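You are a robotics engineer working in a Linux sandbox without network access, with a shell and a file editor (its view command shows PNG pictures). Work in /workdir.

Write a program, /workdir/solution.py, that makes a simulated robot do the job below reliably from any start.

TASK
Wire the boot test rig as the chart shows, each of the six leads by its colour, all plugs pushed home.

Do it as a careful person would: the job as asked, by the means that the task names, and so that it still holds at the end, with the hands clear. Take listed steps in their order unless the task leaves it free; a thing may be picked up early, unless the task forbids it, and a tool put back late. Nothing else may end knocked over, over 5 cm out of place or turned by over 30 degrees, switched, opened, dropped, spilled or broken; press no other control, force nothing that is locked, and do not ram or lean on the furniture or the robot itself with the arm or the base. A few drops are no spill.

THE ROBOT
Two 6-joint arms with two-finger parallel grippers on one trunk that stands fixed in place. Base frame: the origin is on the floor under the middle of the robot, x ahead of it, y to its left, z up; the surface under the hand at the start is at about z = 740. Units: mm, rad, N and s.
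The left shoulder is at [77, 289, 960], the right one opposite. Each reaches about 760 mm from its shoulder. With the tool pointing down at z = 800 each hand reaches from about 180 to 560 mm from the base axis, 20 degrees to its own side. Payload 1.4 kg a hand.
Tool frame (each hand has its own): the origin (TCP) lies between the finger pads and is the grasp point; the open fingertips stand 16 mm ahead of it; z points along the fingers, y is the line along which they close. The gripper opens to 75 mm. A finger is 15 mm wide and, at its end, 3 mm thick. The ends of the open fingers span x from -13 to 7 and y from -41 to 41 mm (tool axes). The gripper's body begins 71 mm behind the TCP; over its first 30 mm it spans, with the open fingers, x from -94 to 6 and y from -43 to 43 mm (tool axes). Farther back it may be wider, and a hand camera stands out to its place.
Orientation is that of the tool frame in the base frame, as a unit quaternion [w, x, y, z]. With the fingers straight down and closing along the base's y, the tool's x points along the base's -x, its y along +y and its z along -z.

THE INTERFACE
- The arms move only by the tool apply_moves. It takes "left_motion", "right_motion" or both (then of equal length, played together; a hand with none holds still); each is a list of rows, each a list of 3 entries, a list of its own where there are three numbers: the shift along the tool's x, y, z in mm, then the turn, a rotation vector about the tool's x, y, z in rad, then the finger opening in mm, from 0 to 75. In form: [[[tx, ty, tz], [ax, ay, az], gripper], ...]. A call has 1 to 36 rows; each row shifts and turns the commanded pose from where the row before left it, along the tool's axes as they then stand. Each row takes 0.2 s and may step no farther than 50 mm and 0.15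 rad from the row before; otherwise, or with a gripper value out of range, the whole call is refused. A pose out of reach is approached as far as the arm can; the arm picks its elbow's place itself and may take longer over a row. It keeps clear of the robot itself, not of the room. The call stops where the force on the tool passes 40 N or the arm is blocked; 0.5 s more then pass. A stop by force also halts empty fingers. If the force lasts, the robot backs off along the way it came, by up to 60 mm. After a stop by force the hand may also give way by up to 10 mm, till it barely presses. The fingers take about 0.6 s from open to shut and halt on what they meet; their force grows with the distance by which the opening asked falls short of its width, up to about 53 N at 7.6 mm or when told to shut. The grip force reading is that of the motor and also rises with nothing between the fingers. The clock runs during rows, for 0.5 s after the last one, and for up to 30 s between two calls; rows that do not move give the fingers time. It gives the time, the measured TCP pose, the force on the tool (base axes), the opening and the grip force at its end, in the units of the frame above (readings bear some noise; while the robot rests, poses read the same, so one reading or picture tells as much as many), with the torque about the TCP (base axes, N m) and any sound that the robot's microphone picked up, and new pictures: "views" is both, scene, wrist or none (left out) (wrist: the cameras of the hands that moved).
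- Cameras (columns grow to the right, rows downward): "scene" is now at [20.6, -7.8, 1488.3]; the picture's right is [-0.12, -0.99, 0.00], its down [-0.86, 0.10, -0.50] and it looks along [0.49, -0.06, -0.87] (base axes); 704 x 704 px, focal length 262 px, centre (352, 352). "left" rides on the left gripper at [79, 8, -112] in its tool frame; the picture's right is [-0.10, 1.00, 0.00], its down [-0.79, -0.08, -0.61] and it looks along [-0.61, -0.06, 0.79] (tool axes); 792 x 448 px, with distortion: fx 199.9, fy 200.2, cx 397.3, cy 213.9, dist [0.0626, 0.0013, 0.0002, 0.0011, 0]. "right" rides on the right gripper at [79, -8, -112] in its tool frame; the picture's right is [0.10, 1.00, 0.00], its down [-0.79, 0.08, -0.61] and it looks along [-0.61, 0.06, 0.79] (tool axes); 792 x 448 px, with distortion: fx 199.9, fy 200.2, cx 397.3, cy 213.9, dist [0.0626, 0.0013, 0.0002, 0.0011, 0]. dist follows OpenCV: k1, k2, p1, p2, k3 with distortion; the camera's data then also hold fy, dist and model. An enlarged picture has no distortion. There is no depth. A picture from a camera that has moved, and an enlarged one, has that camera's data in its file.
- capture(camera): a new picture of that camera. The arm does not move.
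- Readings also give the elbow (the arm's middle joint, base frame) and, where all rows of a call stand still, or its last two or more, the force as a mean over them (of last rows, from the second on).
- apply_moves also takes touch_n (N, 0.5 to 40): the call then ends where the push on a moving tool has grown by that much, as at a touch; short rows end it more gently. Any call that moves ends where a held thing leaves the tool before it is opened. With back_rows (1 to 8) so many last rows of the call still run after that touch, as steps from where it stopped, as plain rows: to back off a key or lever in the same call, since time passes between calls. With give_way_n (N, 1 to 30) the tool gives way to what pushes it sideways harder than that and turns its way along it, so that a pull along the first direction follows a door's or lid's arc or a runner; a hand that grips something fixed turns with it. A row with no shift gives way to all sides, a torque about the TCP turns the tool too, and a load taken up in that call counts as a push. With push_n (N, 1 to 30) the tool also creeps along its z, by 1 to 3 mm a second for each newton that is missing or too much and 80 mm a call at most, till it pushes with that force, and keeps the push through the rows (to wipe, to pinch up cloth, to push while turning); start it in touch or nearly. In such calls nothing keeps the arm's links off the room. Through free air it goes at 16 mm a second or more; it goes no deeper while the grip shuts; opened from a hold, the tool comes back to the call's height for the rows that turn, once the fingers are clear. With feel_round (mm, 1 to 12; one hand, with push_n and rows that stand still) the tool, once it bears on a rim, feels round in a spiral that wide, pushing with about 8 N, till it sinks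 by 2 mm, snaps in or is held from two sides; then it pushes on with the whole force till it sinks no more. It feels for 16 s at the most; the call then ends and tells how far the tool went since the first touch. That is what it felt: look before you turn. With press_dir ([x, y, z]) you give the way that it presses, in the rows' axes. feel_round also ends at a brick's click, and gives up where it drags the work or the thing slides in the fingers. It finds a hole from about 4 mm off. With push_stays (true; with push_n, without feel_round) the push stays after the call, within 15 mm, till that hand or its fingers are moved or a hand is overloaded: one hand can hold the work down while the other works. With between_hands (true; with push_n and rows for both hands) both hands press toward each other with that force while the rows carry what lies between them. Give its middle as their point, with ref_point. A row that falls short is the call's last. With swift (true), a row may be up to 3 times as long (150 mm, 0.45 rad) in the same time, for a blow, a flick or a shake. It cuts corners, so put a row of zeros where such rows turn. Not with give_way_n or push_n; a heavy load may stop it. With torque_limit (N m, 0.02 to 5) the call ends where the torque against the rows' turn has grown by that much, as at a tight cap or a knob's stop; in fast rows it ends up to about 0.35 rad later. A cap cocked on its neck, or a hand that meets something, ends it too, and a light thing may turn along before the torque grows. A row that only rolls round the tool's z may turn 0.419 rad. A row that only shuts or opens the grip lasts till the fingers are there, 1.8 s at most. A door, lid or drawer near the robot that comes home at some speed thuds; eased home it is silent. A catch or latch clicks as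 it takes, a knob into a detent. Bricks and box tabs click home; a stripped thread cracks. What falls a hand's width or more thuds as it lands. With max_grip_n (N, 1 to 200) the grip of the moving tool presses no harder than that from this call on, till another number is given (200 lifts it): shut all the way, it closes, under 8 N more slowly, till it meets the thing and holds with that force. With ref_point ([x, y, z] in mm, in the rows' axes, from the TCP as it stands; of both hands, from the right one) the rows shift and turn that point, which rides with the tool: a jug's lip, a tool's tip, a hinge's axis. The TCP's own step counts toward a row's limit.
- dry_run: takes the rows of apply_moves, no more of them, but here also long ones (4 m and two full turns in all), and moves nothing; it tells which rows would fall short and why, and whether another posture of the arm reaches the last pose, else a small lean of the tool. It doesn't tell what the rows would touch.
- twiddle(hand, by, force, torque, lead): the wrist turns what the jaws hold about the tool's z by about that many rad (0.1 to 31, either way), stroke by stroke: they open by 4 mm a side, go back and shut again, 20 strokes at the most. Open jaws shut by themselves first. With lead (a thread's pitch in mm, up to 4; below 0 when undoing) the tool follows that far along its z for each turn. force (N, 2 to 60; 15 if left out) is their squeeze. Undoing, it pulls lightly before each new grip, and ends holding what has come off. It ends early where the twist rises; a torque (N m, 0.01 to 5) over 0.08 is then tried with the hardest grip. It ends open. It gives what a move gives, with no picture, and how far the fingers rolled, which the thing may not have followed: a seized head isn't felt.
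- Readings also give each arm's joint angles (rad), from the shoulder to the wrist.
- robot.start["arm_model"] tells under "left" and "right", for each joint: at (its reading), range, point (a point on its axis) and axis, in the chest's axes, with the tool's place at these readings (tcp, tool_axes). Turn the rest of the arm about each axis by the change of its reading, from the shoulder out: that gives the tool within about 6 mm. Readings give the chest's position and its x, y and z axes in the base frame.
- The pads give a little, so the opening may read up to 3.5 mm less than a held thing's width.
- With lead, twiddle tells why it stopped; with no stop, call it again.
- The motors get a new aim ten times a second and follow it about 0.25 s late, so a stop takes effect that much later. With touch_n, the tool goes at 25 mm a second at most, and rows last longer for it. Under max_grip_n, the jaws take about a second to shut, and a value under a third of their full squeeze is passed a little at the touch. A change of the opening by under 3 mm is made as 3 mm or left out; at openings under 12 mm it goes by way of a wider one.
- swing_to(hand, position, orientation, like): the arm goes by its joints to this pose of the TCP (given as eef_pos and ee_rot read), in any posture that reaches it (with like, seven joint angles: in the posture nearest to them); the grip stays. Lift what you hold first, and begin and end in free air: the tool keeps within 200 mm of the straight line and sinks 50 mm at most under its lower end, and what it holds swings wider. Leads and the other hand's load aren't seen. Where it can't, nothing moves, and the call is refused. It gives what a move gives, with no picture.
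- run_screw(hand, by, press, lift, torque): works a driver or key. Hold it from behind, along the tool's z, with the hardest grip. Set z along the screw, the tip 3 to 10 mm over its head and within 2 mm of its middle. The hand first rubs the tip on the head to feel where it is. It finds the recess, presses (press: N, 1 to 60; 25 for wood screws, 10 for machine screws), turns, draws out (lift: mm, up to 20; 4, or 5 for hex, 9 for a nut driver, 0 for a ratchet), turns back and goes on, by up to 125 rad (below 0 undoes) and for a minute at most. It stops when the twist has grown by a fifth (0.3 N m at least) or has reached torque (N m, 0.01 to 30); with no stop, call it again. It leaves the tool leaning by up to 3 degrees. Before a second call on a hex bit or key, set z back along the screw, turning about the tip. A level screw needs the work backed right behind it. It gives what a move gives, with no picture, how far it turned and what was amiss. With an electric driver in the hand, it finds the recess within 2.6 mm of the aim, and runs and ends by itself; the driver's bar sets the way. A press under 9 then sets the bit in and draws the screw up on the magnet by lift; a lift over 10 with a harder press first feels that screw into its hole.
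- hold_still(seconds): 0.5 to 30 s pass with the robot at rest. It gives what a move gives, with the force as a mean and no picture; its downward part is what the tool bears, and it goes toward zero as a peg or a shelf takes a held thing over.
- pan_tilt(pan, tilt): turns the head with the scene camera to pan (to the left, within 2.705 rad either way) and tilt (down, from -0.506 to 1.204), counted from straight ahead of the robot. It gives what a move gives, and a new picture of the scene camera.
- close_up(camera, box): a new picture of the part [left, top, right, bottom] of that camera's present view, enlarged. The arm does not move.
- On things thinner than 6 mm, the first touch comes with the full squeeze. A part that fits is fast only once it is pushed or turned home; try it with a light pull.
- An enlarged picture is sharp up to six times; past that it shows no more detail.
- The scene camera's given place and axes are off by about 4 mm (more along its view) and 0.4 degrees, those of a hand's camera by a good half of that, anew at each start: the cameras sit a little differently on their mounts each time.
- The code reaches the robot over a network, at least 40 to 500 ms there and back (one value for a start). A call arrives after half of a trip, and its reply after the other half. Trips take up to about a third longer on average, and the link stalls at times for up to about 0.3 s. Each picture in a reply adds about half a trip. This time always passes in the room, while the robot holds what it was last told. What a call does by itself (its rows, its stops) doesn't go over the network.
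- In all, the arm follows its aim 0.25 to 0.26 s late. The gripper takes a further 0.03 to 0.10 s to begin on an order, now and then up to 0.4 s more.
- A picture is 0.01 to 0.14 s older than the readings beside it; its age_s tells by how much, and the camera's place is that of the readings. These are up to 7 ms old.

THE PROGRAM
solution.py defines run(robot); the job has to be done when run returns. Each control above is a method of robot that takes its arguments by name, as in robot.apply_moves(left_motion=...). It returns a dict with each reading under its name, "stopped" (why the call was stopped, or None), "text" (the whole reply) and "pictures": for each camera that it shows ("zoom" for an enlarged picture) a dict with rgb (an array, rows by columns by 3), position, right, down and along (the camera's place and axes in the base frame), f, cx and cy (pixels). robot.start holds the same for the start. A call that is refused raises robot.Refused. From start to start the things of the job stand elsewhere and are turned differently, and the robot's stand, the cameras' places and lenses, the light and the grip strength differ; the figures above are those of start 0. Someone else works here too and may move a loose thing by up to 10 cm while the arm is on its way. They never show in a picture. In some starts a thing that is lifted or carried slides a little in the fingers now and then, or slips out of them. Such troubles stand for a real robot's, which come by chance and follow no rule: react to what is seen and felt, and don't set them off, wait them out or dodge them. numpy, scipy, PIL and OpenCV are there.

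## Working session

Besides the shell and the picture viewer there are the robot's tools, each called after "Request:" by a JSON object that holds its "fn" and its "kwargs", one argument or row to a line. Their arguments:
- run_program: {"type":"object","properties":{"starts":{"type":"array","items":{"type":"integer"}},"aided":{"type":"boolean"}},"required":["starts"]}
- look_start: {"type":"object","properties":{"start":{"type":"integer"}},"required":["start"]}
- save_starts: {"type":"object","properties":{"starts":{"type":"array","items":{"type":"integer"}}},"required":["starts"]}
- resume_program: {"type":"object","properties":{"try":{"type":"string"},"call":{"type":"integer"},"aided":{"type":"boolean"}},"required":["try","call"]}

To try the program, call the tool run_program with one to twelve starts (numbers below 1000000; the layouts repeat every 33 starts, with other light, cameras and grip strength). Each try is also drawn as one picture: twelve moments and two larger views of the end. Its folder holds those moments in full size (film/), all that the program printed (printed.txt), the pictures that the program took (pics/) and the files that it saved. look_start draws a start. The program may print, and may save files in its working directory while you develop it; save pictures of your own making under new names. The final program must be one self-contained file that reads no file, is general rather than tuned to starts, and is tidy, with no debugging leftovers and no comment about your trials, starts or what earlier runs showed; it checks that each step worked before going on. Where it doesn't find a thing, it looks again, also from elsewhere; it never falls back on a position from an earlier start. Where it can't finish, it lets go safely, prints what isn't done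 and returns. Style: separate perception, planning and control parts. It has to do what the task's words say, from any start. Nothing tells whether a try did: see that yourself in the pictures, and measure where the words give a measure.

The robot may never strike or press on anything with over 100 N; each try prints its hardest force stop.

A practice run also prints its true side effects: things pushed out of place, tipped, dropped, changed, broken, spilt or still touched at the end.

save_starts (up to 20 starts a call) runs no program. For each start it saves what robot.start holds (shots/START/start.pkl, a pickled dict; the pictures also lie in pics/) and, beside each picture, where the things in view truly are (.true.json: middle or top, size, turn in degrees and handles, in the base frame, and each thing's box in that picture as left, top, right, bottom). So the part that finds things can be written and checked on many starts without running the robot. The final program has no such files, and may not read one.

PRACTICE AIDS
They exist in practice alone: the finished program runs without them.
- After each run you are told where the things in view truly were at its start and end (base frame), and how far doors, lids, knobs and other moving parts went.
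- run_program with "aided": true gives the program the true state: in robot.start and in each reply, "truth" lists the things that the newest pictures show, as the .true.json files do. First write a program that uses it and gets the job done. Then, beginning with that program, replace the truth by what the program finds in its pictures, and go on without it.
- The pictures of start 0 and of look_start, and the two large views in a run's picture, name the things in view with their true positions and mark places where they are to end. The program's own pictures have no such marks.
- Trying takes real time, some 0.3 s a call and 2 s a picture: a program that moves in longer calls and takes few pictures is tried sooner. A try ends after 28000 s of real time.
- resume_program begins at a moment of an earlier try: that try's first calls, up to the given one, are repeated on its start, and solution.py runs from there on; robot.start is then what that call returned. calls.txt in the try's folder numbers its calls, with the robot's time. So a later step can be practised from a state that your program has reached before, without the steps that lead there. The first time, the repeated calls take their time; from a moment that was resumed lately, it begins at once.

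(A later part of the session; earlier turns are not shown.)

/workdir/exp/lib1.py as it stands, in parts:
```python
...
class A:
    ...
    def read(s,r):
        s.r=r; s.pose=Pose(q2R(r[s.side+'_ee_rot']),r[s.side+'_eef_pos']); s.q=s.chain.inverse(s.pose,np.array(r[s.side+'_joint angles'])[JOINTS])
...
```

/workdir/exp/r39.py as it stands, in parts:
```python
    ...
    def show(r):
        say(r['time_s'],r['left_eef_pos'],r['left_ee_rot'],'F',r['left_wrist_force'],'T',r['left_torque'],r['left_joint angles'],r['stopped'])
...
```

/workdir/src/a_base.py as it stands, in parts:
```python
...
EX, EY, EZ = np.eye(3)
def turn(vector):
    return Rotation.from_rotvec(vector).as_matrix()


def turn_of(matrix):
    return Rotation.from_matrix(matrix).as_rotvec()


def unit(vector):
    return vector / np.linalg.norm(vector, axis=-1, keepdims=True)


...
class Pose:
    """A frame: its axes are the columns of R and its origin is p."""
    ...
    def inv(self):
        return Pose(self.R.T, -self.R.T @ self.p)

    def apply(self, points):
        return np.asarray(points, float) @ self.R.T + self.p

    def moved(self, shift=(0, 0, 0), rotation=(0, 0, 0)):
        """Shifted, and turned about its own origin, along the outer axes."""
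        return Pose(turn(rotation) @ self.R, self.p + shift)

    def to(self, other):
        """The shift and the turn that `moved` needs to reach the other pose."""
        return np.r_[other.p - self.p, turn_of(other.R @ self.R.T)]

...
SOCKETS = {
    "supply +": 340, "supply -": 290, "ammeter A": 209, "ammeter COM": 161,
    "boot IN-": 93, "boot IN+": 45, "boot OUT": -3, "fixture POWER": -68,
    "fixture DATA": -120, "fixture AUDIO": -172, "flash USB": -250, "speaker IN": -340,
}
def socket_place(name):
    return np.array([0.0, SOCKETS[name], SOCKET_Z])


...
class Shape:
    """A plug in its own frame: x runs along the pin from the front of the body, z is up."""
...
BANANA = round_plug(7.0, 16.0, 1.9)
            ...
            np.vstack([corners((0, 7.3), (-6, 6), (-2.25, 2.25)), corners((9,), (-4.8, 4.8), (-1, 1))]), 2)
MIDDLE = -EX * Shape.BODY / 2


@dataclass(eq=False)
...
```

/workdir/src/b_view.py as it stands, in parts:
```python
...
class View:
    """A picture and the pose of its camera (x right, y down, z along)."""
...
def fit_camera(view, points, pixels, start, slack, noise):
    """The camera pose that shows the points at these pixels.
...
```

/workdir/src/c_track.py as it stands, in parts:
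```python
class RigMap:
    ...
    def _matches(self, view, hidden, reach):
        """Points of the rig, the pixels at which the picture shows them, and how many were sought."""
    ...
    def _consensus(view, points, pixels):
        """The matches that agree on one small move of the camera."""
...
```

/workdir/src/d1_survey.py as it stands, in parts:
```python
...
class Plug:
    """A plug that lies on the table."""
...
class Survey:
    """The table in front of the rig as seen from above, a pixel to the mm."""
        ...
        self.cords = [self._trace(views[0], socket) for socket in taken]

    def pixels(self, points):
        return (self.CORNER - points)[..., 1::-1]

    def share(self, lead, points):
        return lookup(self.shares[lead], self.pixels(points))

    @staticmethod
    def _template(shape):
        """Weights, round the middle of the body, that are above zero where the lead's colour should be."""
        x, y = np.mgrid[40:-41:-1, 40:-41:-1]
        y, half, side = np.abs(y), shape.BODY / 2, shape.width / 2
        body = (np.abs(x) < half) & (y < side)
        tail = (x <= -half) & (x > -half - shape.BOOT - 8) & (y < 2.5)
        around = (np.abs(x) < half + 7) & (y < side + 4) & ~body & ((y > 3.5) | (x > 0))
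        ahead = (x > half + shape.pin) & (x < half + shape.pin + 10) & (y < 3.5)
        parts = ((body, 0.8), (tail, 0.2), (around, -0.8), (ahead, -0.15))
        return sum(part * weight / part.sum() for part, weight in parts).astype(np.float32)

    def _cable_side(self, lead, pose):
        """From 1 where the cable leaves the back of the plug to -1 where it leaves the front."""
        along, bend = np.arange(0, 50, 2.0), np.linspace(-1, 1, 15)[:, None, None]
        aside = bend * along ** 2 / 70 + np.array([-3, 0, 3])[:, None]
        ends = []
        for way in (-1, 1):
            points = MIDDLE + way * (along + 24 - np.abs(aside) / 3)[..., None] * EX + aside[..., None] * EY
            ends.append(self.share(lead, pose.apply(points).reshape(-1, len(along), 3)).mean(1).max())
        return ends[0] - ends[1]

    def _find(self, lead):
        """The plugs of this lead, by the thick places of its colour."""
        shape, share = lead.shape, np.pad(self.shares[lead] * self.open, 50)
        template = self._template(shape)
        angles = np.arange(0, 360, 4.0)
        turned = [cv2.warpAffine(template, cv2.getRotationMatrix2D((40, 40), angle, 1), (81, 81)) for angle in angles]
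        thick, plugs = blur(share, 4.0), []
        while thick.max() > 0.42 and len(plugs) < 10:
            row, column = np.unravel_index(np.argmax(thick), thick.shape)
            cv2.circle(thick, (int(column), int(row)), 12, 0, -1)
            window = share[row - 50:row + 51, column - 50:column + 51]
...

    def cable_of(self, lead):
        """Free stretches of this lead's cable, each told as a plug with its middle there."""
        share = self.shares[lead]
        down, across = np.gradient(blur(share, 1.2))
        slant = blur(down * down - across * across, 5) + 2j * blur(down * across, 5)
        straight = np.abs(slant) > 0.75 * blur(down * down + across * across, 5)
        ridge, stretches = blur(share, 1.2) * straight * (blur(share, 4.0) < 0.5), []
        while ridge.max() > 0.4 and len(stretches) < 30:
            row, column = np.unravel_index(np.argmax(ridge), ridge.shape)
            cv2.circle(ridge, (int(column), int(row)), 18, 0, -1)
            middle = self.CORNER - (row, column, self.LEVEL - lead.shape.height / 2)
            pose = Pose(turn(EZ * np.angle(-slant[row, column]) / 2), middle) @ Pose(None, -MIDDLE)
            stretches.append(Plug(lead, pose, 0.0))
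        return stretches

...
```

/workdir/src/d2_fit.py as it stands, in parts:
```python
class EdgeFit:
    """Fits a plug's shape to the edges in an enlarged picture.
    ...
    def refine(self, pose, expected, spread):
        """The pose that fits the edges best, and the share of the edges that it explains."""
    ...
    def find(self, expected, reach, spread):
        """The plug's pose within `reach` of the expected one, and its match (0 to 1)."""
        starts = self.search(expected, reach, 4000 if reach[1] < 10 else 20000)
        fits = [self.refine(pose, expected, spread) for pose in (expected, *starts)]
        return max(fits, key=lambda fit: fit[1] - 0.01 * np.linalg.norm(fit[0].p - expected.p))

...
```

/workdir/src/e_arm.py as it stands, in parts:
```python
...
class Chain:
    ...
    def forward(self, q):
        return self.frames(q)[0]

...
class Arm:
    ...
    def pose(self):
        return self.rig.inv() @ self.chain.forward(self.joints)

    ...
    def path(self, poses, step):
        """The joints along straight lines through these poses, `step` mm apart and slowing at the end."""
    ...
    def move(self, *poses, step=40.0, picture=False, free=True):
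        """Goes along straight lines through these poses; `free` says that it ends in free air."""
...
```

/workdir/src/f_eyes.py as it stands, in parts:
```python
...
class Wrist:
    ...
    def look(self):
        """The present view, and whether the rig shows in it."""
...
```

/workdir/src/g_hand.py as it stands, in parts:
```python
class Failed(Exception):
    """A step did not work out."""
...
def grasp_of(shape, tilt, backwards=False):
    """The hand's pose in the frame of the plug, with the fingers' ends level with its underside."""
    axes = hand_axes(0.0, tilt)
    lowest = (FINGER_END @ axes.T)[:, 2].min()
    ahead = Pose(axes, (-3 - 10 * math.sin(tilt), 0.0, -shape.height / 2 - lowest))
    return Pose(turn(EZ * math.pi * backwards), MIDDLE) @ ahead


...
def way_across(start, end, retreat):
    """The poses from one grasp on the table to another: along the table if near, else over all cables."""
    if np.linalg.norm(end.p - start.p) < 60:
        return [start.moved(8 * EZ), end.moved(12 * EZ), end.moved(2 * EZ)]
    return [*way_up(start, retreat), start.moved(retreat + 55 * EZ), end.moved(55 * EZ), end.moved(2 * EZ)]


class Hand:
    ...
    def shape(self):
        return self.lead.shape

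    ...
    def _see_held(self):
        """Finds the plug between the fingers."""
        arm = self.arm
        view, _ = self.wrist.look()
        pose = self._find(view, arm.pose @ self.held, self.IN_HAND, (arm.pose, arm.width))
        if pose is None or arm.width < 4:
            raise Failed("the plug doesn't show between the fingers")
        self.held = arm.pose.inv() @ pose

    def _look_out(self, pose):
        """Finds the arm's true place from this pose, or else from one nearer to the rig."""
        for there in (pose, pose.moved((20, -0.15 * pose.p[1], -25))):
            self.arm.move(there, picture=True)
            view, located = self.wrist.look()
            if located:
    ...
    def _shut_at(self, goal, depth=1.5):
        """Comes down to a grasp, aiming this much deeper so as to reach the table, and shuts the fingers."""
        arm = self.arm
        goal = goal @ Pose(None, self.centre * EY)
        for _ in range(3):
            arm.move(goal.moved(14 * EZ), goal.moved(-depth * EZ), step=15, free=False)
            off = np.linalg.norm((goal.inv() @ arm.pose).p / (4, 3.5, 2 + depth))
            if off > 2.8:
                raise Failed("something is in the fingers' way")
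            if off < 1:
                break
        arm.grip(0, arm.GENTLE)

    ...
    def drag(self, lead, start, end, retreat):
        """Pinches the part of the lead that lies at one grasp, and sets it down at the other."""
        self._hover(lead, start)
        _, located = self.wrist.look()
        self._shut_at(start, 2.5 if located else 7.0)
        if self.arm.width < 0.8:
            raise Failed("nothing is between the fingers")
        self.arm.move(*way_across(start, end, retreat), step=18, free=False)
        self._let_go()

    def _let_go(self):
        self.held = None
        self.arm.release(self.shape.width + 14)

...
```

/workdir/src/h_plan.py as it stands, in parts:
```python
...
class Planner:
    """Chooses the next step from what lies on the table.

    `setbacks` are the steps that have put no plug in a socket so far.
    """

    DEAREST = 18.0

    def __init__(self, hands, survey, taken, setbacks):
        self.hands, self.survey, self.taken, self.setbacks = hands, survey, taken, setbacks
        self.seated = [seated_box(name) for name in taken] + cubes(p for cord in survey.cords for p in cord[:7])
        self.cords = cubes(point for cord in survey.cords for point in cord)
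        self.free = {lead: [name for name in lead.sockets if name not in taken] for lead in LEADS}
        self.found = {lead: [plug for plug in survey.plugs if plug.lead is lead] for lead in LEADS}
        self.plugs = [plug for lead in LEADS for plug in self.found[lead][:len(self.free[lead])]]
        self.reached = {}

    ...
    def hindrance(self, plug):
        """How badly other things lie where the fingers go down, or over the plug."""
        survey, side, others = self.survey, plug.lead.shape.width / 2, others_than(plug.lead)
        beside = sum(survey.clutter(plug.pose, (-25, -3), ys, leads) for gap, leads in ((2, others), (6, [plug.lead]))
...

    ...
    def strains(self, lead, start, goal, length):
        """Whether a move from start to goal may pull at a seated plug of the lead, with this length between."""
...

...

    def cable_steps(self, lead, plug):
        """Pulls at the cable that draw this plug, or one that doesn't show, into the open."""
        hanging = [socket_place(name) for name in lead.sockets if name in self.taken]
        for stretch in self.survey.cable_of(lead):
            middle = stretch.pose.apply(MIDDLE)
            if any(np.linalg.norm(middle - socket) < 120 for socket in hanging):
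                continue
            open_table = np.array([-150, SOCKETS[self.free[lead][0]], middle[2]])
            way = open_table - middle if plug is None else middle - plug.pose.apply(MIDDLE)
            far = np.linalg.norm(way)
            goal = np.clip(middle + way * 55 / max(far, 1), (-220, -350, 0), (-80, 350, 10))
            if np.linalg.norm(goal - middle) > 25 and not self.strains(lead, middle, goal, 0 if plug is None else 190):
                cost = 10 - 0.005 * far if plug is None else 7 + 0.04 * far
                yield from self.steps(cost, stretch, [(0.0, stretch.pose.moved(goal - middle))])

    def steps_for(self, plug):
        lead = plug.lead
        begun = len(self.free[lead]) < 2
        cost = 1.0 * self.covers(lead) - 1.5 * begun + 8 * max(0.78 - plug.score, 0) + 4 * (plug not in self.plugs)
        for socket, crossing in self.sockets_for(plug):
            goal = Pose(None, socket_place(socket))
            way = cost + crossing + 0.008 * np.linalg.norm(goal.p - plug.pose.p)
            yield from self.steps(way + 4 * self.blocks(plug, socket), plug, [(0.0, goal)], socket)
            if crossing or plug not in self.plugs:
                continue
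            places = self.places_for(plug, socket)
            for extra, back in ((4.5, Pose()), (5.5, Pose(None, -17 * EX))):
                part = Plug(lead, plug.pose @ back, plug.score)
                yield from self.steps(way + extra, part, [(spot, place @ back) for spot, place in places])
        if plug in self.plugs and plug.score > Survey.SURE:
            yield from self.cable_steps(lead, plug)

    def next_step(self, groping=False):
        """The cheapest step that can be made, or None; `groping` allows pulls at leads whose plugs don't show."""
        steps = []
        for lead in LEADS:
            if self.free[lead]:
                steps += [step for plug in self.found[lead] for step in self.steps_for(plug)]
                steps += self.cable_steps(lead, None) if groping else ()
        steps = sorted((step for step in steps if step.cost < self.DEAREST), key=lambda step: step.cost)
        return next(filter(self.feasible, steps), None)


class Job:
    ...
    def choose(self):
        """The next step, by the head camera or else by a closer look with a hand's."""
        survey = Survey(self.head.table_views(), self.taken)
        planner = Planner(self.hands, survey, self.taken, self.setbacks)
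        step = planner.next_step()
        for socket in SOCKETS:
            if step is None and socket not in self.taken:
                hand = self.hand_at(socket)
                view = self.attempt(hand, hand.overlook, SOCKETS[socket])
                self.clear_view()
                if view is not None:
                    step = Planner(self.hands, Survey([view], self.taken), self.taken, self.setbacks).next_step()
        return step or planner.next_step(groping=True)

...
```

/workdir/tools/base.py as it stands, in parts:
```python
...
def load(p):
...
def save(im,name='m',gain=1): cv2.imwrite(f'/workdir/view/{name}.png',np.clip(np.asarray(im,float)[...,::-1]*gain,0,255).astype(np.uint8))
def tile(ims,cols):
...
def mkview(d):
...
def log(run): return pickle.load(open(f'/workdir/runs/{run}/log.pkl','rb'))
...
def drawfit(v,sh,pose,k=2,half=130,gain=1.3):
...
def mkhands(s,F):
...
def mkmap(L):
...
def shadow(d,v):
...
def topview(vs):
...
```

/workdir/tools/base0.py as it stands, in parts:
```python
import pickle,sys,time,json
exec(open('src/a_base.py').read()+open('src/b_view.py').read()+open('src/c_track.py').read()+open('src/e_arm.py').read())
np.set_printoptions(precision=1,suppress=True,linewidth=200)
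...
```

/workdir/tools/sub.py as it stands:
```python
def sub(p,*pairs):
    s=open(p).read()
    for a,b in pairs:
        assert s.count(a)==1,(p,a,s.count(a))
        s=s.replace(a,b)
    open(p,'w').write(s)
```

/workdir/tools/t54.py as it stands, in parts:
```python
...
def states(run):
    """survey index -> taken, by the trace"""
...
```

View /workdir/view/m.png

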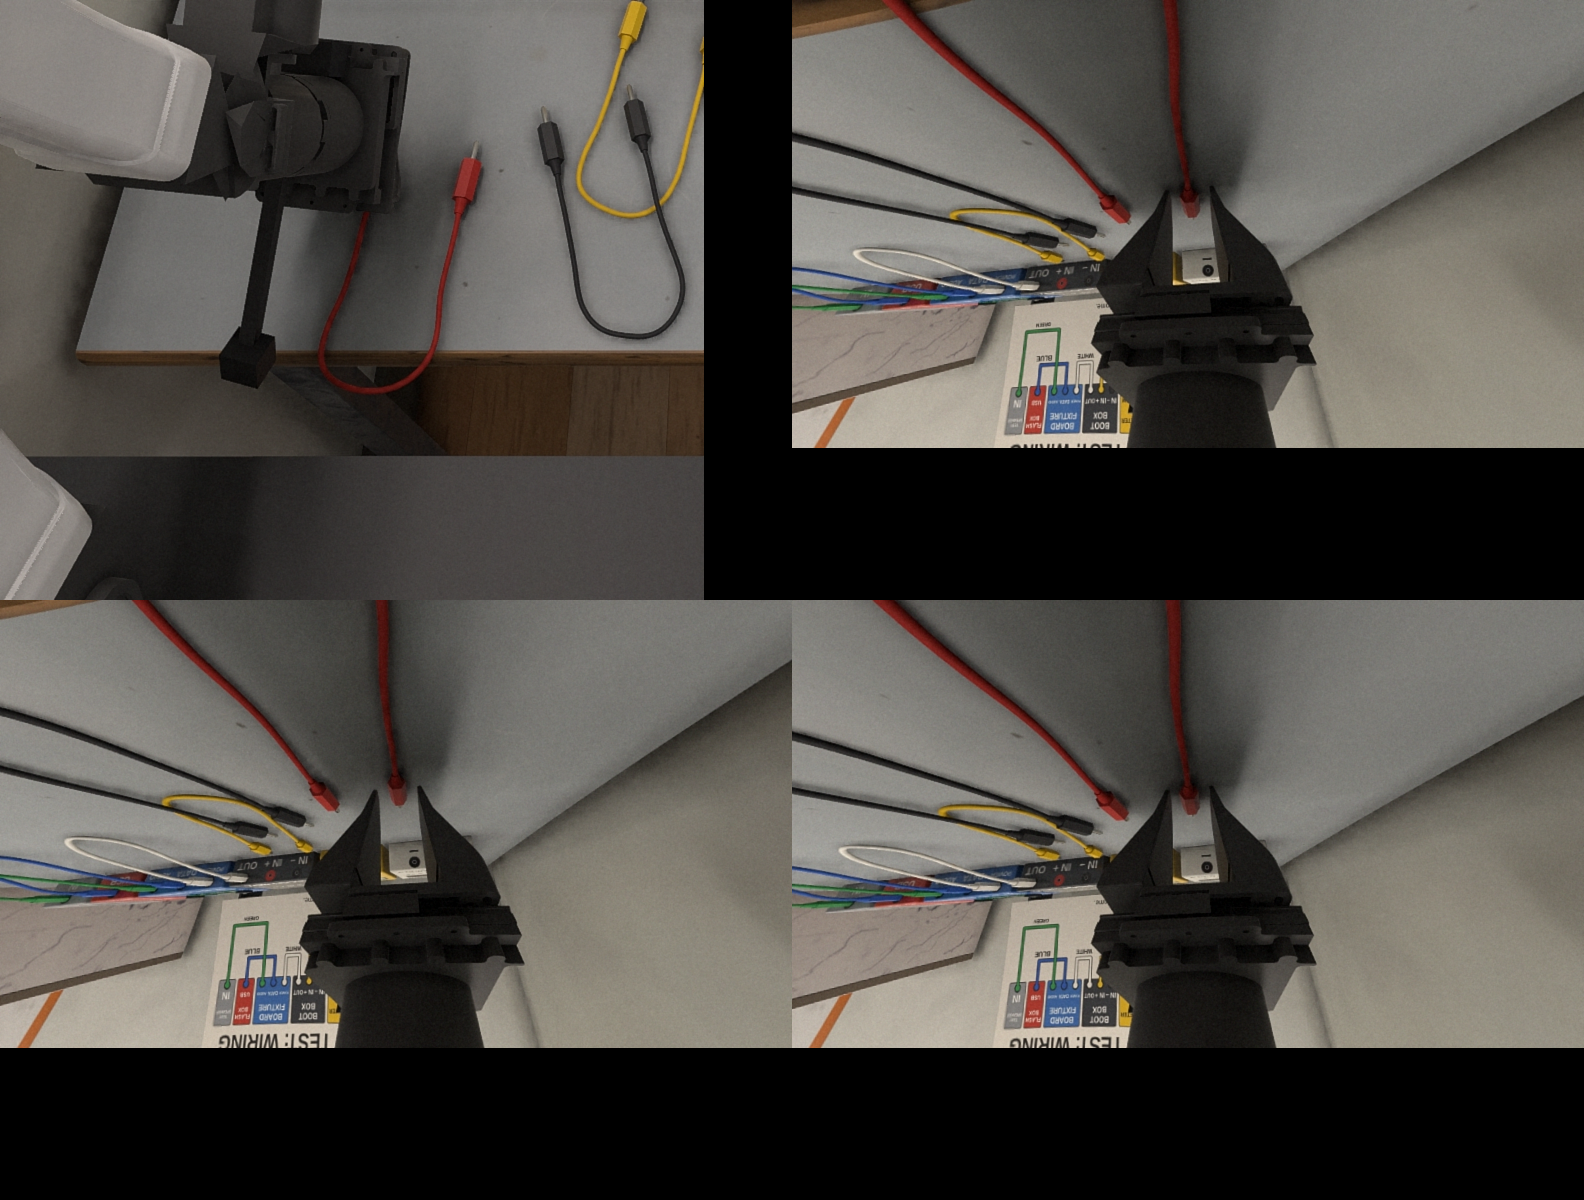

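```bash
cd /workdir && cat > /tmp/a.py <<'EOF'
exec(open('/workdir/tools/base.py').read())
np.set_printoptions(precision=3,suppress=True,linewidth=200)
L=log('022_start39'); F=Pose(*L[0]['rig']); h=mkhands(39,F)[0]; a=h.arm
for n in (103,104,108,109,173,174,178,179):
    d=L[n]; 
    if d['tag']!='look': continue
    print(n,d['ok'],'err',d['joints']-d['q'],'lead',d['aim']-d['q'],'read',(F.inv()@a.chain.forward(d['q'])).p,'true',d['tool'][1],'cam read', (F.inv()@Pose(*d['view']['reading'])).p,'cam',d['view']['pose'][1])
d=L[104]; q=np.array([0.101, 0.367, 2.505, -0.157, 1.553, 0.012])
print((F.inv()@a.chain.forward(q)).p,(F.inv()@a.chain.forward(q+d['joints']-d['q'])).p)
print(d['slack'])
def ld(p): 
    c=json.load(open(p+'.json')); c['rgb']=cv2.imread(p+'.png')[...,::-1].copy(); return c
print(json.load(open('runs/023_start39/pics/206_left.json')))
im=drawfit(mkview(L[105]),BANANA,Pose(*L[105]['found']),k=2,half=130); save(im)
EOF
python3 /tmp/a.py
```

```text
103 True err [ 0.004 -0.086  0.079 -0.054  0.009 -0.029] lead [ 0.008  0.011  0.011 -0.016  0.009  0.007] read [-131.938  299.661  125.049] true [-139.163  301.456  133.478] cam read [-249.717  324.082  192.4  ] cam [-260.341  328.034  193.505]
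104 False err [ 0.004 -0.086  0.079 -0.054  0.01  -0.029] lead [ 0.008  0.014  0.007 -0.015 -0.005  0.01 ] read [-172.01   296.864   34.327] true [-178.198  299.019   45.115] cam read [-291.009  320.677   99.7  ] cam [-300.478  325.256  103.018]
108 True err [ 0.026 -0.086  0.125 -0.102  0.026 -0.007] lead [ 0.008  0.022 -0.013  0.007 -0.006  0.011] read [-53.118 135.037 114.943] true [-62.707 131.226 121.93 ] cam read [-166.213  164.492  188.5  ] cam [-179.648  164.072  187.043]
109 True err [ 0.031 -0.075  0.124 -0.113  0.026 -0.008] lead [-0.005  0.022  0.004 -0.011  0.007 -0.011] read [-42.933 144.457  37.541] true [-53.66  138.212  45.522] cam read [-161.139  174.705  101.8  ] cam [-175.027  172.019  101.386]
173 True err [ 0.02  -0.088  0.095 -0.074  0.019 -0.014] lead [ 0.005  0.017 -0.005 -0.016  0.01   0.006] read [-117.463  235.396  131.643] true [-125.921  233.992  139.094] cam read [-233.628  249.122  204.4  ] cam [-246.427  250.802  203.82 ]
174 False err [ 0.019 -0.088  0.095 -0.073  0.019 -0.014] lead [ 0.009  0.021  0.006 -0.018  0.012  0.012] read [-173.156  240.148   38.326] true [-181.983  240.535   47.907] cam read [-293.641  254.27   104.1  ] cam [-306.179  257.789  105.102]
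178 True err [ 0.005 -0.087  0.089 -0.067  0.013 -0.025] lead [ 0.006  0.016  0.008 -0.012  0.007  0.007] read [-120.84   301.993  122.543] true [-128.236  303.6    130.135] cam read [-235.319  324.618  195.6  ] cam [-246.925  328.295  195.684]
179 False err [ 0.005 -0.087  0.089 -0.067  0.012 -0.025] lead [ 0.007  0.015  0.005 -0.009  0.011  0.006] read [-166.698  296.774   38.302] true [-172.841  298.683   47.274] cam read [-269.303  318.532  127.8  ] cam [-280.612  322.354  129.85 ]
[-180.165  299.2      9.266] [-185.58   301.513   21.468]
[[-0.006 -0.023 -0.013 -0.015 -0.011 -0.011]
 [ 0.007  0.018  0.011  0.015  0.011  0.01 ]]
{'position': [237.7, 287.5, 817.6], 'right': [0.1845, 0.9827, 0.0191], 'down': [0.4548, -0.1025, 0.8846], 'along': [0.8712, -0.1545, -0.4659], 'f': 199.9, 'cx': 397.3, 'cy': 213.9, 'fy': 200.2, 'dist': [0.0626, 0.0013, 0.0002, 0.0011, 0], 'model': 'radial', 'age_s': 0.043}
```

```bash
cd /workdir && cat > /tmp/a.py <<'EOF'
exec(open('/workdir/tools/base.py').read())
np.set_printoptions(precision=2,suppress=True,linewidth=200)
L=log('022_start39'); F=Pose(*L[0]['rig']); ims=[]
for n in (105,175,180):
    d=L[n]; v=mkview(d); P=Pose(*d['found']); E=EdgeFit(v,BANANA); ray=unit(v.pose.p-P.p)
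    for k in (-10,0,7,14):
        P1,m=E.refine(P.moved(ray*k),P.moved(ray*k),(40,40,40,1,.1,1)); print(n,k,P1.p,np.degrees(turn_of(P1.R)),round(m,2))
    ims.append(drawfit(v,BANANA,P,k=2,half=100))
M=mkmap(L)
for n in (104,174,179):
    d=L[n]; v=mkview(d); p0=v.pose
    hid=shadow(d,v)
    for reach in (32,6,3):
        pts,px,sought=M._matches(v,hid,reach); ag=M._consensus(v,pts,px) if len(pts)>=8 else np.zeros(0,bool)
        print(n,reach,sought,len(pts),ag.sum())
        if ag.sum()<6: break
        v.pose=fit_camera(v,pts[ag],px[ag],p0,(8.,.05),.3); print('   ',p0.to(v.pose)[:3],np.degrees(p0.to(v.pose)[3:]))
save(tile(ims,3))
EOF
python3 /tmp/a.py
```

```text
105 -10 [-154.42  297.4     7.85] [-0.21  0.32 -6.68] 0.98
105 0 [-154.43  297.4     7.86] [-0.21  0.32 -6.68] 0.98
105 7 [-154.43  297.4     7.86] [-0.21  0.33 -6.68] 0.98
105 14 [-154.26  297.4     7.87] [-0.59 -1.21 -6.33] 0.78
175 -10 [-163.    239.98    6.69] [-0.25  0.02 -6.39] 0.98
175 0 [-163.01  239.98    6.7 ] [-0.24  0.03 -6.39] 0.98
175 7 [-163.02  239.98    6.7 ] [-0.24  0.03 -6.39] 0.98
175 14 [-164.21  240.09    7.63] [-0.1  -3.62 -6.69] 0.78
180 -10 [-155.13  298.26    9.39] [ 0.04  0.02 -6.36] 0.94
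180 0 [-155.14  298.26    9.4 ] [ 0.04  0.02 -6.36] 0.94
180 7 [-155.14  298.26    9.4 ] [ 0.05  0.02 -6.36] 0.94
180 14 [-155.52  298.46   10.21] [-0.49 -5.88 -5.31] 0.78
104 32 34 25 12
    [ 0.43 -1.54  1.33] [0.2  0.48 0.22]
104 6 34 11 10
    [-2.35 -1.4  -1.4 ] [ 0.38 -0.26  0.34]
104 3 34 12 12
    [-1.18  0.16 -7.2 ] [ 0.29 -1.23 -0.05]
174 32 54 37 13
    [ 0.13 -2.29 -3.32] [ 0.02 -0.43 -0.  ]
174 6 53 15 14
    [ 0.07 -2.12 -4.48] [ 0.06 -0.63 -0.03]
174 3 52 14 14
    [ -2.77  -1.82 -17.16] [ 0.02 -2.99 -0.06]
179 32 41 27 4
```

View /workdir/view/m.png

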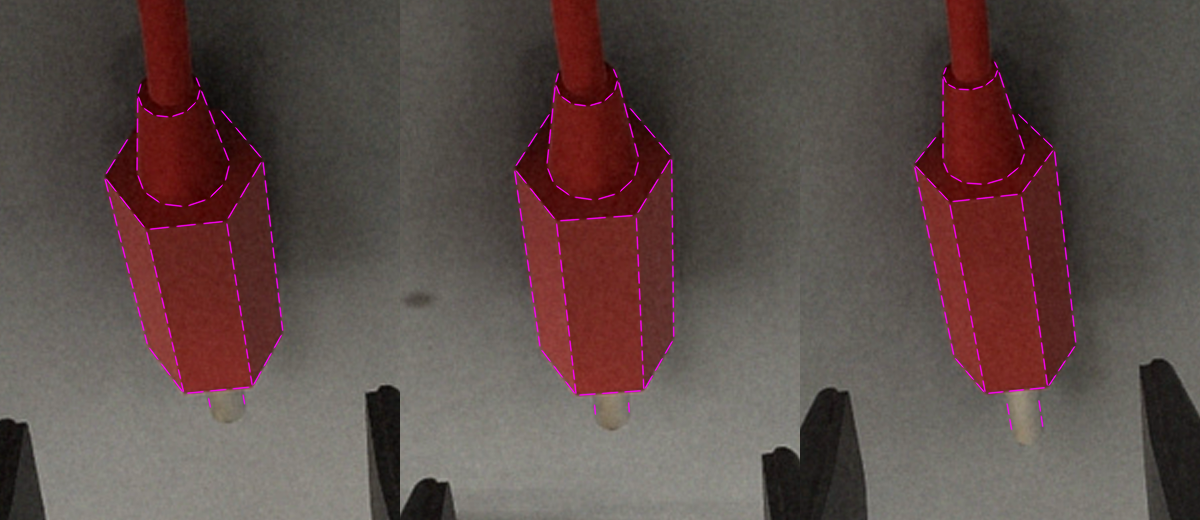

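```bash
cd /workdir && cat > /tmp/a.py <<'EOF'
exec(open('/workdir/tools/base.py').read())
np.set_printoptions(precision=2,suppress=True,linewidth=200)
L=log('022_start39'); F=Pose(*L[0]['rig']); d=L[104]; mount=Pose(*d['mount']); P=Pose(*L[105]['found'])
v0=mkview(d); corr=v0.pose@v0.reading.inv()
print('grasp',grasp_of(BANANA,.52).p, 'hover in plug frame',(P.inv()@Pose(*d['tool'])).p)
for n in (206,213,223):
    c=load(f'runs/023_start39/pics/{n}_left'); v=View(c,corr)
    k=4; v.rgb=cv2.resize(v.rgb,None,fx=k,fy=k,interpolation=cv2.INTER_CUBIC); v.focal=v.focal*k; v.centre=(v.centre+.5)*k-.5; v.size=v.size*k
    E=EdgeFit(v,BANANA); Q,m=E.find(P,(14,11,12,.05,.03,.03),(30,30,30,.02,.02,.02))
    tool=v.pose@mount.inv()
    print(n,round(m,2),'believed',(P.inv()@tool).p,'seen',(Q.inv()@tool).p,'read z',c['position'][2])
EOF
python3 /tmp/a.py; grep -h "shut" runs/022_start39/trace.txt
```

```text
grasp [-21.97   0.     9.81] hover in plug frame [-24.05  -1.32  37.17]
206 0.66 believed [-30.41   0.85  12.01] seen [-32.82  -0.35  12.49] read z 817.6
213 0.68 believed [-31.54   0.44  23.19] seen [-34.26  -0.31  24.82] read z 828.0
223 0.7 believed [-27.29   0.65   9.09] seen [-28.13  -0.7   12.62] read z 813.2
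    shut [-1.44 -0.27 -0.16] 15.2 [-1.3, -0.1, 3.7]
    shut [0.48 2.11 0.87] 15.2 [-0.3, -0.7, 2.7]
    shut [-1.62  1.83 -0.95] 12.9 [-1.2, -0.3, 4.4]
    shut [-0.65 -0.2  -2.55] 12.9 [0.0, 0.0, 2.4]
    shut [ 1.88  2.49 -0.76] 10.6 [-0.8, 0.0, 2.4]
    shut [ 0.18  0.42 -1.16] 10.8 [-0.8, 0.1, 2.2]
    shut [1.95 0.23 3.69] 12.9 [-1.6, 0.2, 3.6]
    shut [-0.92 -1.4   2.76] 12.9 [0.0, 0.0, 4.9]
    shut [-0.67 -0.6   2.87] 11.5 [-2.9, 0.7, 6.4]
    shut [-1.01 -0.73  3.11] 11.3 [-1.7, 0.3, 7.3]
    shut [ 1.05 -1.42  3.84] 12.9 [-3.3, 0.3, 11.6]
    shut [-1.52  0.7   2.99] 12.9 [-0.2, -0.3, 8.5]
```

```bash
cd /workdir && grep -A4 "== red at \[-97.9" runs/022_start37/trace.txt | cut -c1-170; cat > /tmp/e2.py <<'EOF'
import sys; sys.path.insert(0,'tools')
from sub import sub
sub('src/d1_survey.py',
('''    def cable_of(self, lead):
        """Free stretches of this lead's cable, each told as a plug with its middle there."""
''','''    @staticmethod
    def _stretch(lead, middle, heading):
        """A stretch of cable, told as a plug with its middle there."""
        pose = Pose(turn(EZ * heading), (*middle[:2], lead.shape.height / 2))
        return Plug(lead, pose @ Pose(None, -MIDDLE), 0.0)

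    def cable_behind(self, plug):
        """Stretches of the cable as it runs on from this plug, each with its length from the plug's front."""
        step, ahead, turns = 5, np.arange(2.0, 15.0)[:, None, None], np.linspace(-0.6, 0.6, 25)
        length = Shape.BODY + Shape.BOOT
        place, heading, stretches = plug.pose.apply(-length * EX), plug.pose.yaw, []
        for count in range(1, round(LEAD_LENGTH / step)):
            ways = -turn(np.outer(heading + turns, EZ))[:, :, 0]
            seen = self.share(plug.lead, place + ahead * ways).mean(0)
            best = np.argmax(seen - 0.15 * np.abs(turns))
            if seen[best] < 0.15:
                break
            place, heading = place + step * ways[best], heading + turns[best]
            if count % 3 == 0:
                stretches.append((self._stretch(plug.lead, place, heading), length + count * step))
        return stretches

    def cable_of(self, lead):
        """Free stretches of this lead's cable, wherever they show."""
'''),
('''            middle = self.CORNER - (row, column, self.LEVEL - lead.shape.height / 2)
            pose = Pose(turn(EZ * np.angle(-slant[row, column]) / 2), middle) @ Pose(None, -MIDDLE)
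            stretches.append(Plug(lead, pose, 0.0))
''','''            stretches.append(self._stretch(lead, self.CORNER - (row, column, 0), np.angle(-slant[row, column]) / 2))
'''))
sub('src/a_base.py',('''MIDDLE = -EX * Shape.BODY / 2
''','''MIDDLE = -EX * Shape.BODY / 2
LEAD_LENGTH = 400.0  # from the front of one plug's body to the other's
'''))
EOF
python3 /tmp/e2.py; cat > tools/t63.py <<'EOF'
exec(open('tools/t54.py').read().split("if __name__")[0])
ims=[]
for a in sys.argv[1:]:
    run,n=a.split(':'); n=int(n); L=log(run); taken=states(run)[n]; vs=[mkview(d) for d in L[n:n+2]]; S=Survey(vs,taken)
    im=np.clip(topview(vs)*1.3,0,255).astype(np.uint8); out=[]
    for p in S.plugs:
        if p.score<.72: continue
        st=S.cable_behind(p); mates=[q for q in S.plugs if q.lead is p.lead and q is not p and q.score>.72]
        if mates and st:
            d=[np.linalg.norm(s.pose.apply(MIDDLE)-mates[0].pose.apply(-38*EX)) for s,l in st]; k=int(np.argmin(d)); out.append(f'{p.lead.name[:3]} L={st[k][1]+38:.0f}+-{d[k]:.0f}')
        else: out.append(f'{p.lead.name[:3]} to {st[-1][1] if st else 0}')
        for s,l in st: cv2.circle(im,np.round(S.pixels(s.pose.apply(MIDDLE))).astype(int).tolist(),2,(255,0,255),-1)
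    print(a,*out); ims.append(im[:330,50:920])
save(tile(ims,2))
EOF
python3 tools/t63.py 022_start53:1 022_start53:186 022_start37:1 022_start37:197 022_start50:1 022_start43:1
```

```text
== red at [-97.9  306.93] yaw 21 sc 0.00 left cost 11.21 tilt 17 back False -> (array([-147.79,  283.79,    6.06]), 21)
    look#203 t=654.8 ok=True p=[-114.58  300.81  127.72] corr=[ 0.23  1.45 -1.49] [-0.32  0.17 -0.12] w=27.5
    look#204 t=658.5 ok=True p=[-113.52  299.55   50.65] corr=[ 1.2  -0.74  0.15] [-0.19  0.08 -0.06] w=27.5
    shut [ 0.38  0.46 -2.59] 0.0 [0.2, -0.2, 1.5]
  FAILED Failed('nothing is between the fingers') 
022_start53:1 red L=361+-7 red L=361+-7 bla L=361+-6 bla L=361+-6 yel L=361+-1 yel L=361+-1 whi L=361+-5 whi L=361+-5 blu L=361+-2 blu L=361+-2 gre L=361+-4 gre L=361+-3
022_start53:186 gre to 338.0
022_start37:1 red L=361+-2 red L=361+-2 bla L=376+-6 bla L=376+-6 yel L=361+-5 yel L=361+-5 whi L=361+-3 whi L=361+-3 blu L=361+-1 blu L=361+-2 gre L=361+-2 gre L=361+-2
022_start37:197 red to 353.0
022_start50:1 red L=91+-62 red L=91+-62 bla L=361+-7 bla L=361+-7 yel L=361+-1 yel L=361+-1 whi L=361+-5 whi L=361+-5 blu L=361+-4 blu L=361+-3 gre L=361+-2 gre L=361+-2
022_start43:1 red L=91+-62 red L=91+-62 bla L=91+-62 bla L=91+-63 yel L=361+-0 yel L=361+-1 whi L=361+-3 whi L=361+-3 blu L=361+-2 blu L=361+-2 gre L=361+-5 gre L=361+-5
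```

View /workdir/view/m.png

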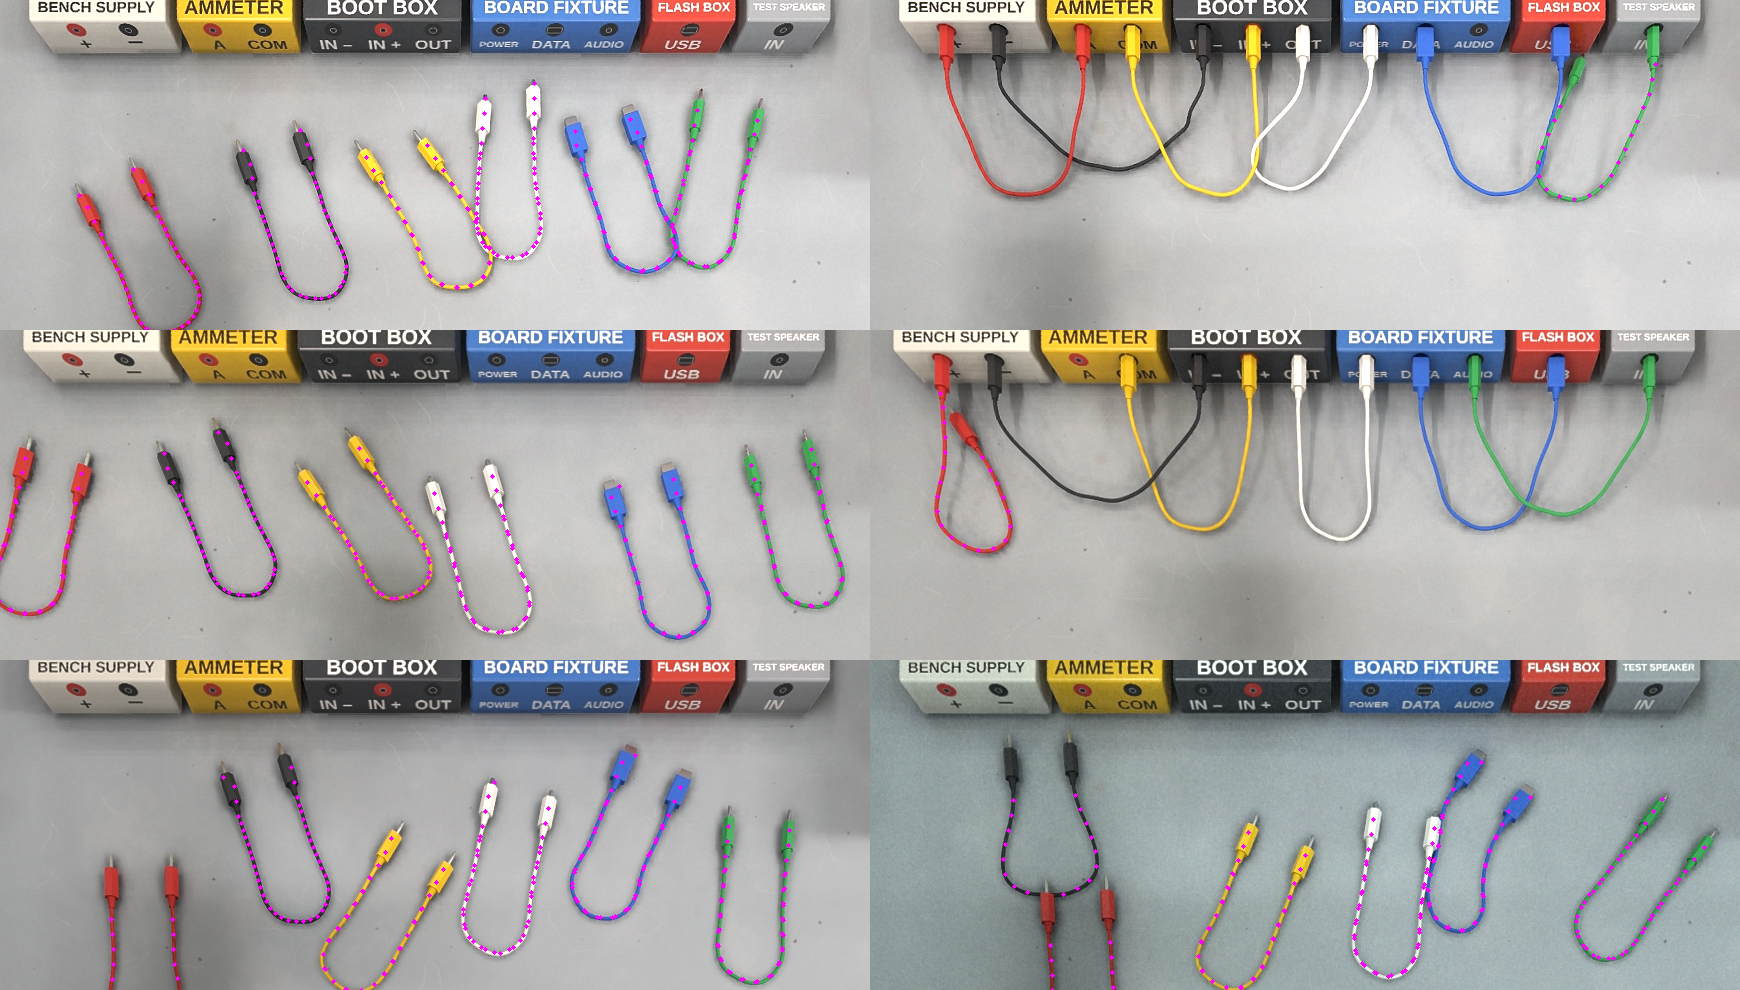

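```bash
cd /workdir && cat > /tmp/e3.py <<'EOF'
import sys; sys.path.insert(0,'tools')
from sub import sub
s=open('src/h_plan.py').read()
old=s[s.index('    def cable_steps(self'):s.index('    def steps_for(self')]
sub('src/h_plan.py',(old,'''    def pulls(self, stretch, way, length):
        """Places about this way to draw a stretch of cable to, which has this length left to its other plug."""
        middle = stretch.pose.apply(MIDDLE)
        for aside in (0.0, 0.5, -0.5, 1.0, -1.0):
            goal = np.clip(middle + 55 * turn(EZ * aside) @ unit(way), (-220, -350, 0), (-80, 350, 10))
            if np.linalg.norm(goal - middle) > 25 and not self.strains(stretch.lead, middle, goal, length):
                yield abs(aside), stretch.pose.moved(goal - middle)

    def cable_steps(self, plug):
        """Pulls at its cable that draw this plug into the open."""
        for stretch, length in self.survey.cable_behind(plug):
            if length < LEAD_LENGTH - 140:
                pulls = self.pulls(stretch, stretch.pose.apply(MIDDLE) - plug.pose.p, 0.92 * (LEAD_LENGTH - length))
                gains = [(np.linalg.norm(goal.apply(MIDDLE) - plug.pose.p) - length, goal) for _, goal in pulls]
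                yield from self.steps(10 + 0.02 * length, stretch,
                                      [(-0.06 * gain, goal) for gain, goal in gains if gain > 10])

    def groping_steps(self, lead):
        """Pulls at any part of a lead that shows, toward the open table."""
        anchors = [socket_place(name) for name in lead.sockets if name in self.taken]
        for stretch in self.survey.cable_of(lead):
            middle = stretch.pose.apply(MIDDLE)
            way = np.array([-150, SOCKETS[self.free[lead][0]], middle[2]]) - middle
            if np.linalg.norm(way) > 25 and all(np.linalg.norm(middle - anchor) > 120 for anchor in anchors):
                yield from self.steps(14 - 0.005 * np.linalg.norm(way), stretch, list(self.pulls(stretch, way, 0)))

'''),
('''            yield from self.cable_steps(lead, plug)''','''            yield from self.cable_steps(plug)'''),
('''    def next_step(self, groping=False):
        """The cheapest step that can be made, or None; `groping` allows pulls at leads whose plugs don't show."""
''','''    def next_step(self, last_resort=False):
        """The cheapest step that can be made, or None; the last resort is dear steps and pulls at any cable."""
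'''),
('''                steps += self.cable_steps(lead, None) if groping else ()
        steps = sorted((step for step in steps if step.cost < self.DEAREST), key=lambda step: step.cost)
''','''                steps += self.groping_steps(lead) if last_resort else ()
        dearest = 26.0 if last_resort else 17.0
        steps = sorted((step for step in steps if step.cost < dearest), key=lambda step: step.cost)
'''),
('''    DEAREST = 18.0

''',''),
('planner.next_step(groping=True)','planner.next_step(last_resort=True)'))
sub('src/a_base.py',('LEAD_LENGTH = 400.0','LEAD_LENGTH = 362.0'))
sub('src/g_hand.py',
('''            arm.move(goal.moved(14 * EZ), goal.moved(-depth * EZ), step=15, free=False)
''','''            arm.move(goal.moved(14 * EZ), goal.moved(7 * EZ), step=15, free=False)
            arm.move(goal.moved(-depth * EZ), step=5, free=False)
'''),
('''        _, located = self.wrist.look()
        self._shut_at(start, 2.5 if located else 7.0)
        if self.arm.width < 0.8:
            raise Failed("nothing is between the fingers")
        self.arm.move(*way_across(start, end, retreat), step=18, free=False)
        self._let_go()
''','''        self.wrist.look()
        for depth in (3.0, 6.0, 9.0):
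            self._shut_at(start, depth)
            pinched = self.arm.width > 0.8
            if pinched:
                self.arm.move(*way_across(start, end, retreat), step=18, free=False)
            self._let_go()
            if pinched:
                return
        raise Failed("nothing is between the fingers")
'''))
EOF
python3 /tmp/e3.py; cat > tools/t64.py <<'EOF'
exec(open('tools/t54.py').read().split("if __name__")[0])
ims=[]
for a in sys.argv[1:]:
    run,n=a.split(':'); n=int(n); L=log(run); taken=states(run)[n]; vs=[mkview(d) for d in L[n:n+2]]; S=Survey(vs,taken)
    im=np.clip(topview(vs)*1.3,0,255).astype(np.uint8)
    t=time.time(); P=Planner(mkhands(int(run.split('start')[1]),Pose(*L[0]['rig'])),S,taken,[]); st=P.next_step() or P.next_step(True); t=time.time()-t
    print(a,f'{t:.1f}s',st and (st.plug.lead.name,st.socket,st.plug.score,round(st.cost,1),round(P.hindrance(st.plug),1)))
    c=np.array([400,100])
    if st:
        c,e=[np.round(S.pixels(p.apply(MIDDLE))).astype(int) for p in (st.plug.pose,st.goal)]; cv2.arrowedLine(im,c.tolist(),e.tolist(),(255,0,255),1)
    x0=np.clip(c[0]-170,0,im.shape[1]-340); ims.append(im[:300,x0:x0+340])
save(tile(ims,4))
EOF
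grep -B1 -hE "sc 0.00" runs/022_start{43,50,56}/trace.txt runs/021_start{41,55,63}/trace.txt | grep -o "survey#[0-9]*" | tr '\n' ' '; grep -c "sc 0.00" runs/022_start{43,50,56}/trace.txt runs/021_start{41,55,63}/trace.txt
```

```text
survey#170 survey#189 survey#192 survey#196 survey#190 survey#188 survey#192 survey#173 survey#177 survey#180 survey#190 runs/022_start43/trace.txt:4
runs/022_start50/trace.txt:1
runs/022_start56/trace.txt:2
runs/021_start41/trace.txt:2
runs/021_start55/trace.txt:1
runs/021_start63/trace.txt:1
```

```bash
cd /workdir && python3 tools/t64.py 022_start53:{186,202} 022_start37:{197,205} 022_start43:{170,189,196} 022_start50:190 022_start56:188 021_start41:173 021_start55:180 021_start63:190;  grep -E "^(==|  FAILED)" runs/022_start43/trace.txt | tail -9| cut -c1-150
```

```text
022_start53:186 0.7s ('green', None, 0.0, np.float64(11.4), np.float64(0.0))
022_start53:202 0.5s ('green', None, 0.0, np.float64(10.1), np.float64(0.0))
022_start37:197 1.4s ('red', None, 0.0, np.float64(7.9), np.float64(0.0))
022_start37:205 1.6s ('red', None, 0.0, np.float64(7.8), np.float64(0.0))
022_start43:170 2.8s ('yellow', None, 0.0, np.float64(7.8), np.float64(0.0))
022_start43:189 0.5s ('green', None, 0.0, np.float64(8.1), np.float64(0.0))
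022_start43:196 1.8s ('green', None, 0.0, np.float64(7.8), np.float64(0.0))
022_start50:190 2.0s ('yellow', None, 0.0, np.float64(7.8), np.float64(0.0))
022_start56:188 1.5s ('white', None, 0.0, np.float64(8.1), np.float64(0.0))
021_start41:173 2.4s ('white', None, 0.0, np.float64(8.0), np.float64(0.0))
021_start55:180 2.3s ('yellow', None, 0.0, np.float64(7.8), np.float64(0.0))
021_start63:190 0.1s ('blue', None, 0.0, np.float64(8.4), np.float64(0.0))
== red at [-179.21  193.93] yaw 4 sc 1.04 left cost 1.46 tilt 30 back False -> ammeter A
== red at [-193.62  291.04] yaw 92 sc 1.00 left cost 0.11 tilt 30 back False -> supply +
== yellow at [-104.33   84.02] yaw 12 sc 0.00 left cost 9.62 tilt 17 back False -> (array([-159.15,   79.56,    6.06]), 12)
== yellow at [-101.74  112.72] yaw 32 sc 1.03 left cost -0.02 tilt 30 back False -> ammeter COM
== green at [-110.25 -346.63] yaw -11 sc 0.00 right cost 9.97 tilt 17 back False -> (array([-163.24, -331.91,    5.02]), -11)
== green at [-100.8  -287.86] yaw -29 sc 0.00 right cost 12.30 tilt 17 back False -> (array([-136.  , -245.61,    5.02]), -29)
== green at [-109.45 -306.52] yaw -15 sc 0.00 right cost 12.09 tilt 17 back False -> (array([-163.65, -297.16,    5.02]), -15)
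== green at [ -57.57 -308.91] yaw 8 sc 1.06 right cost 0.91 tilt 30 back False -> fixture AUDIO
== inspect
```

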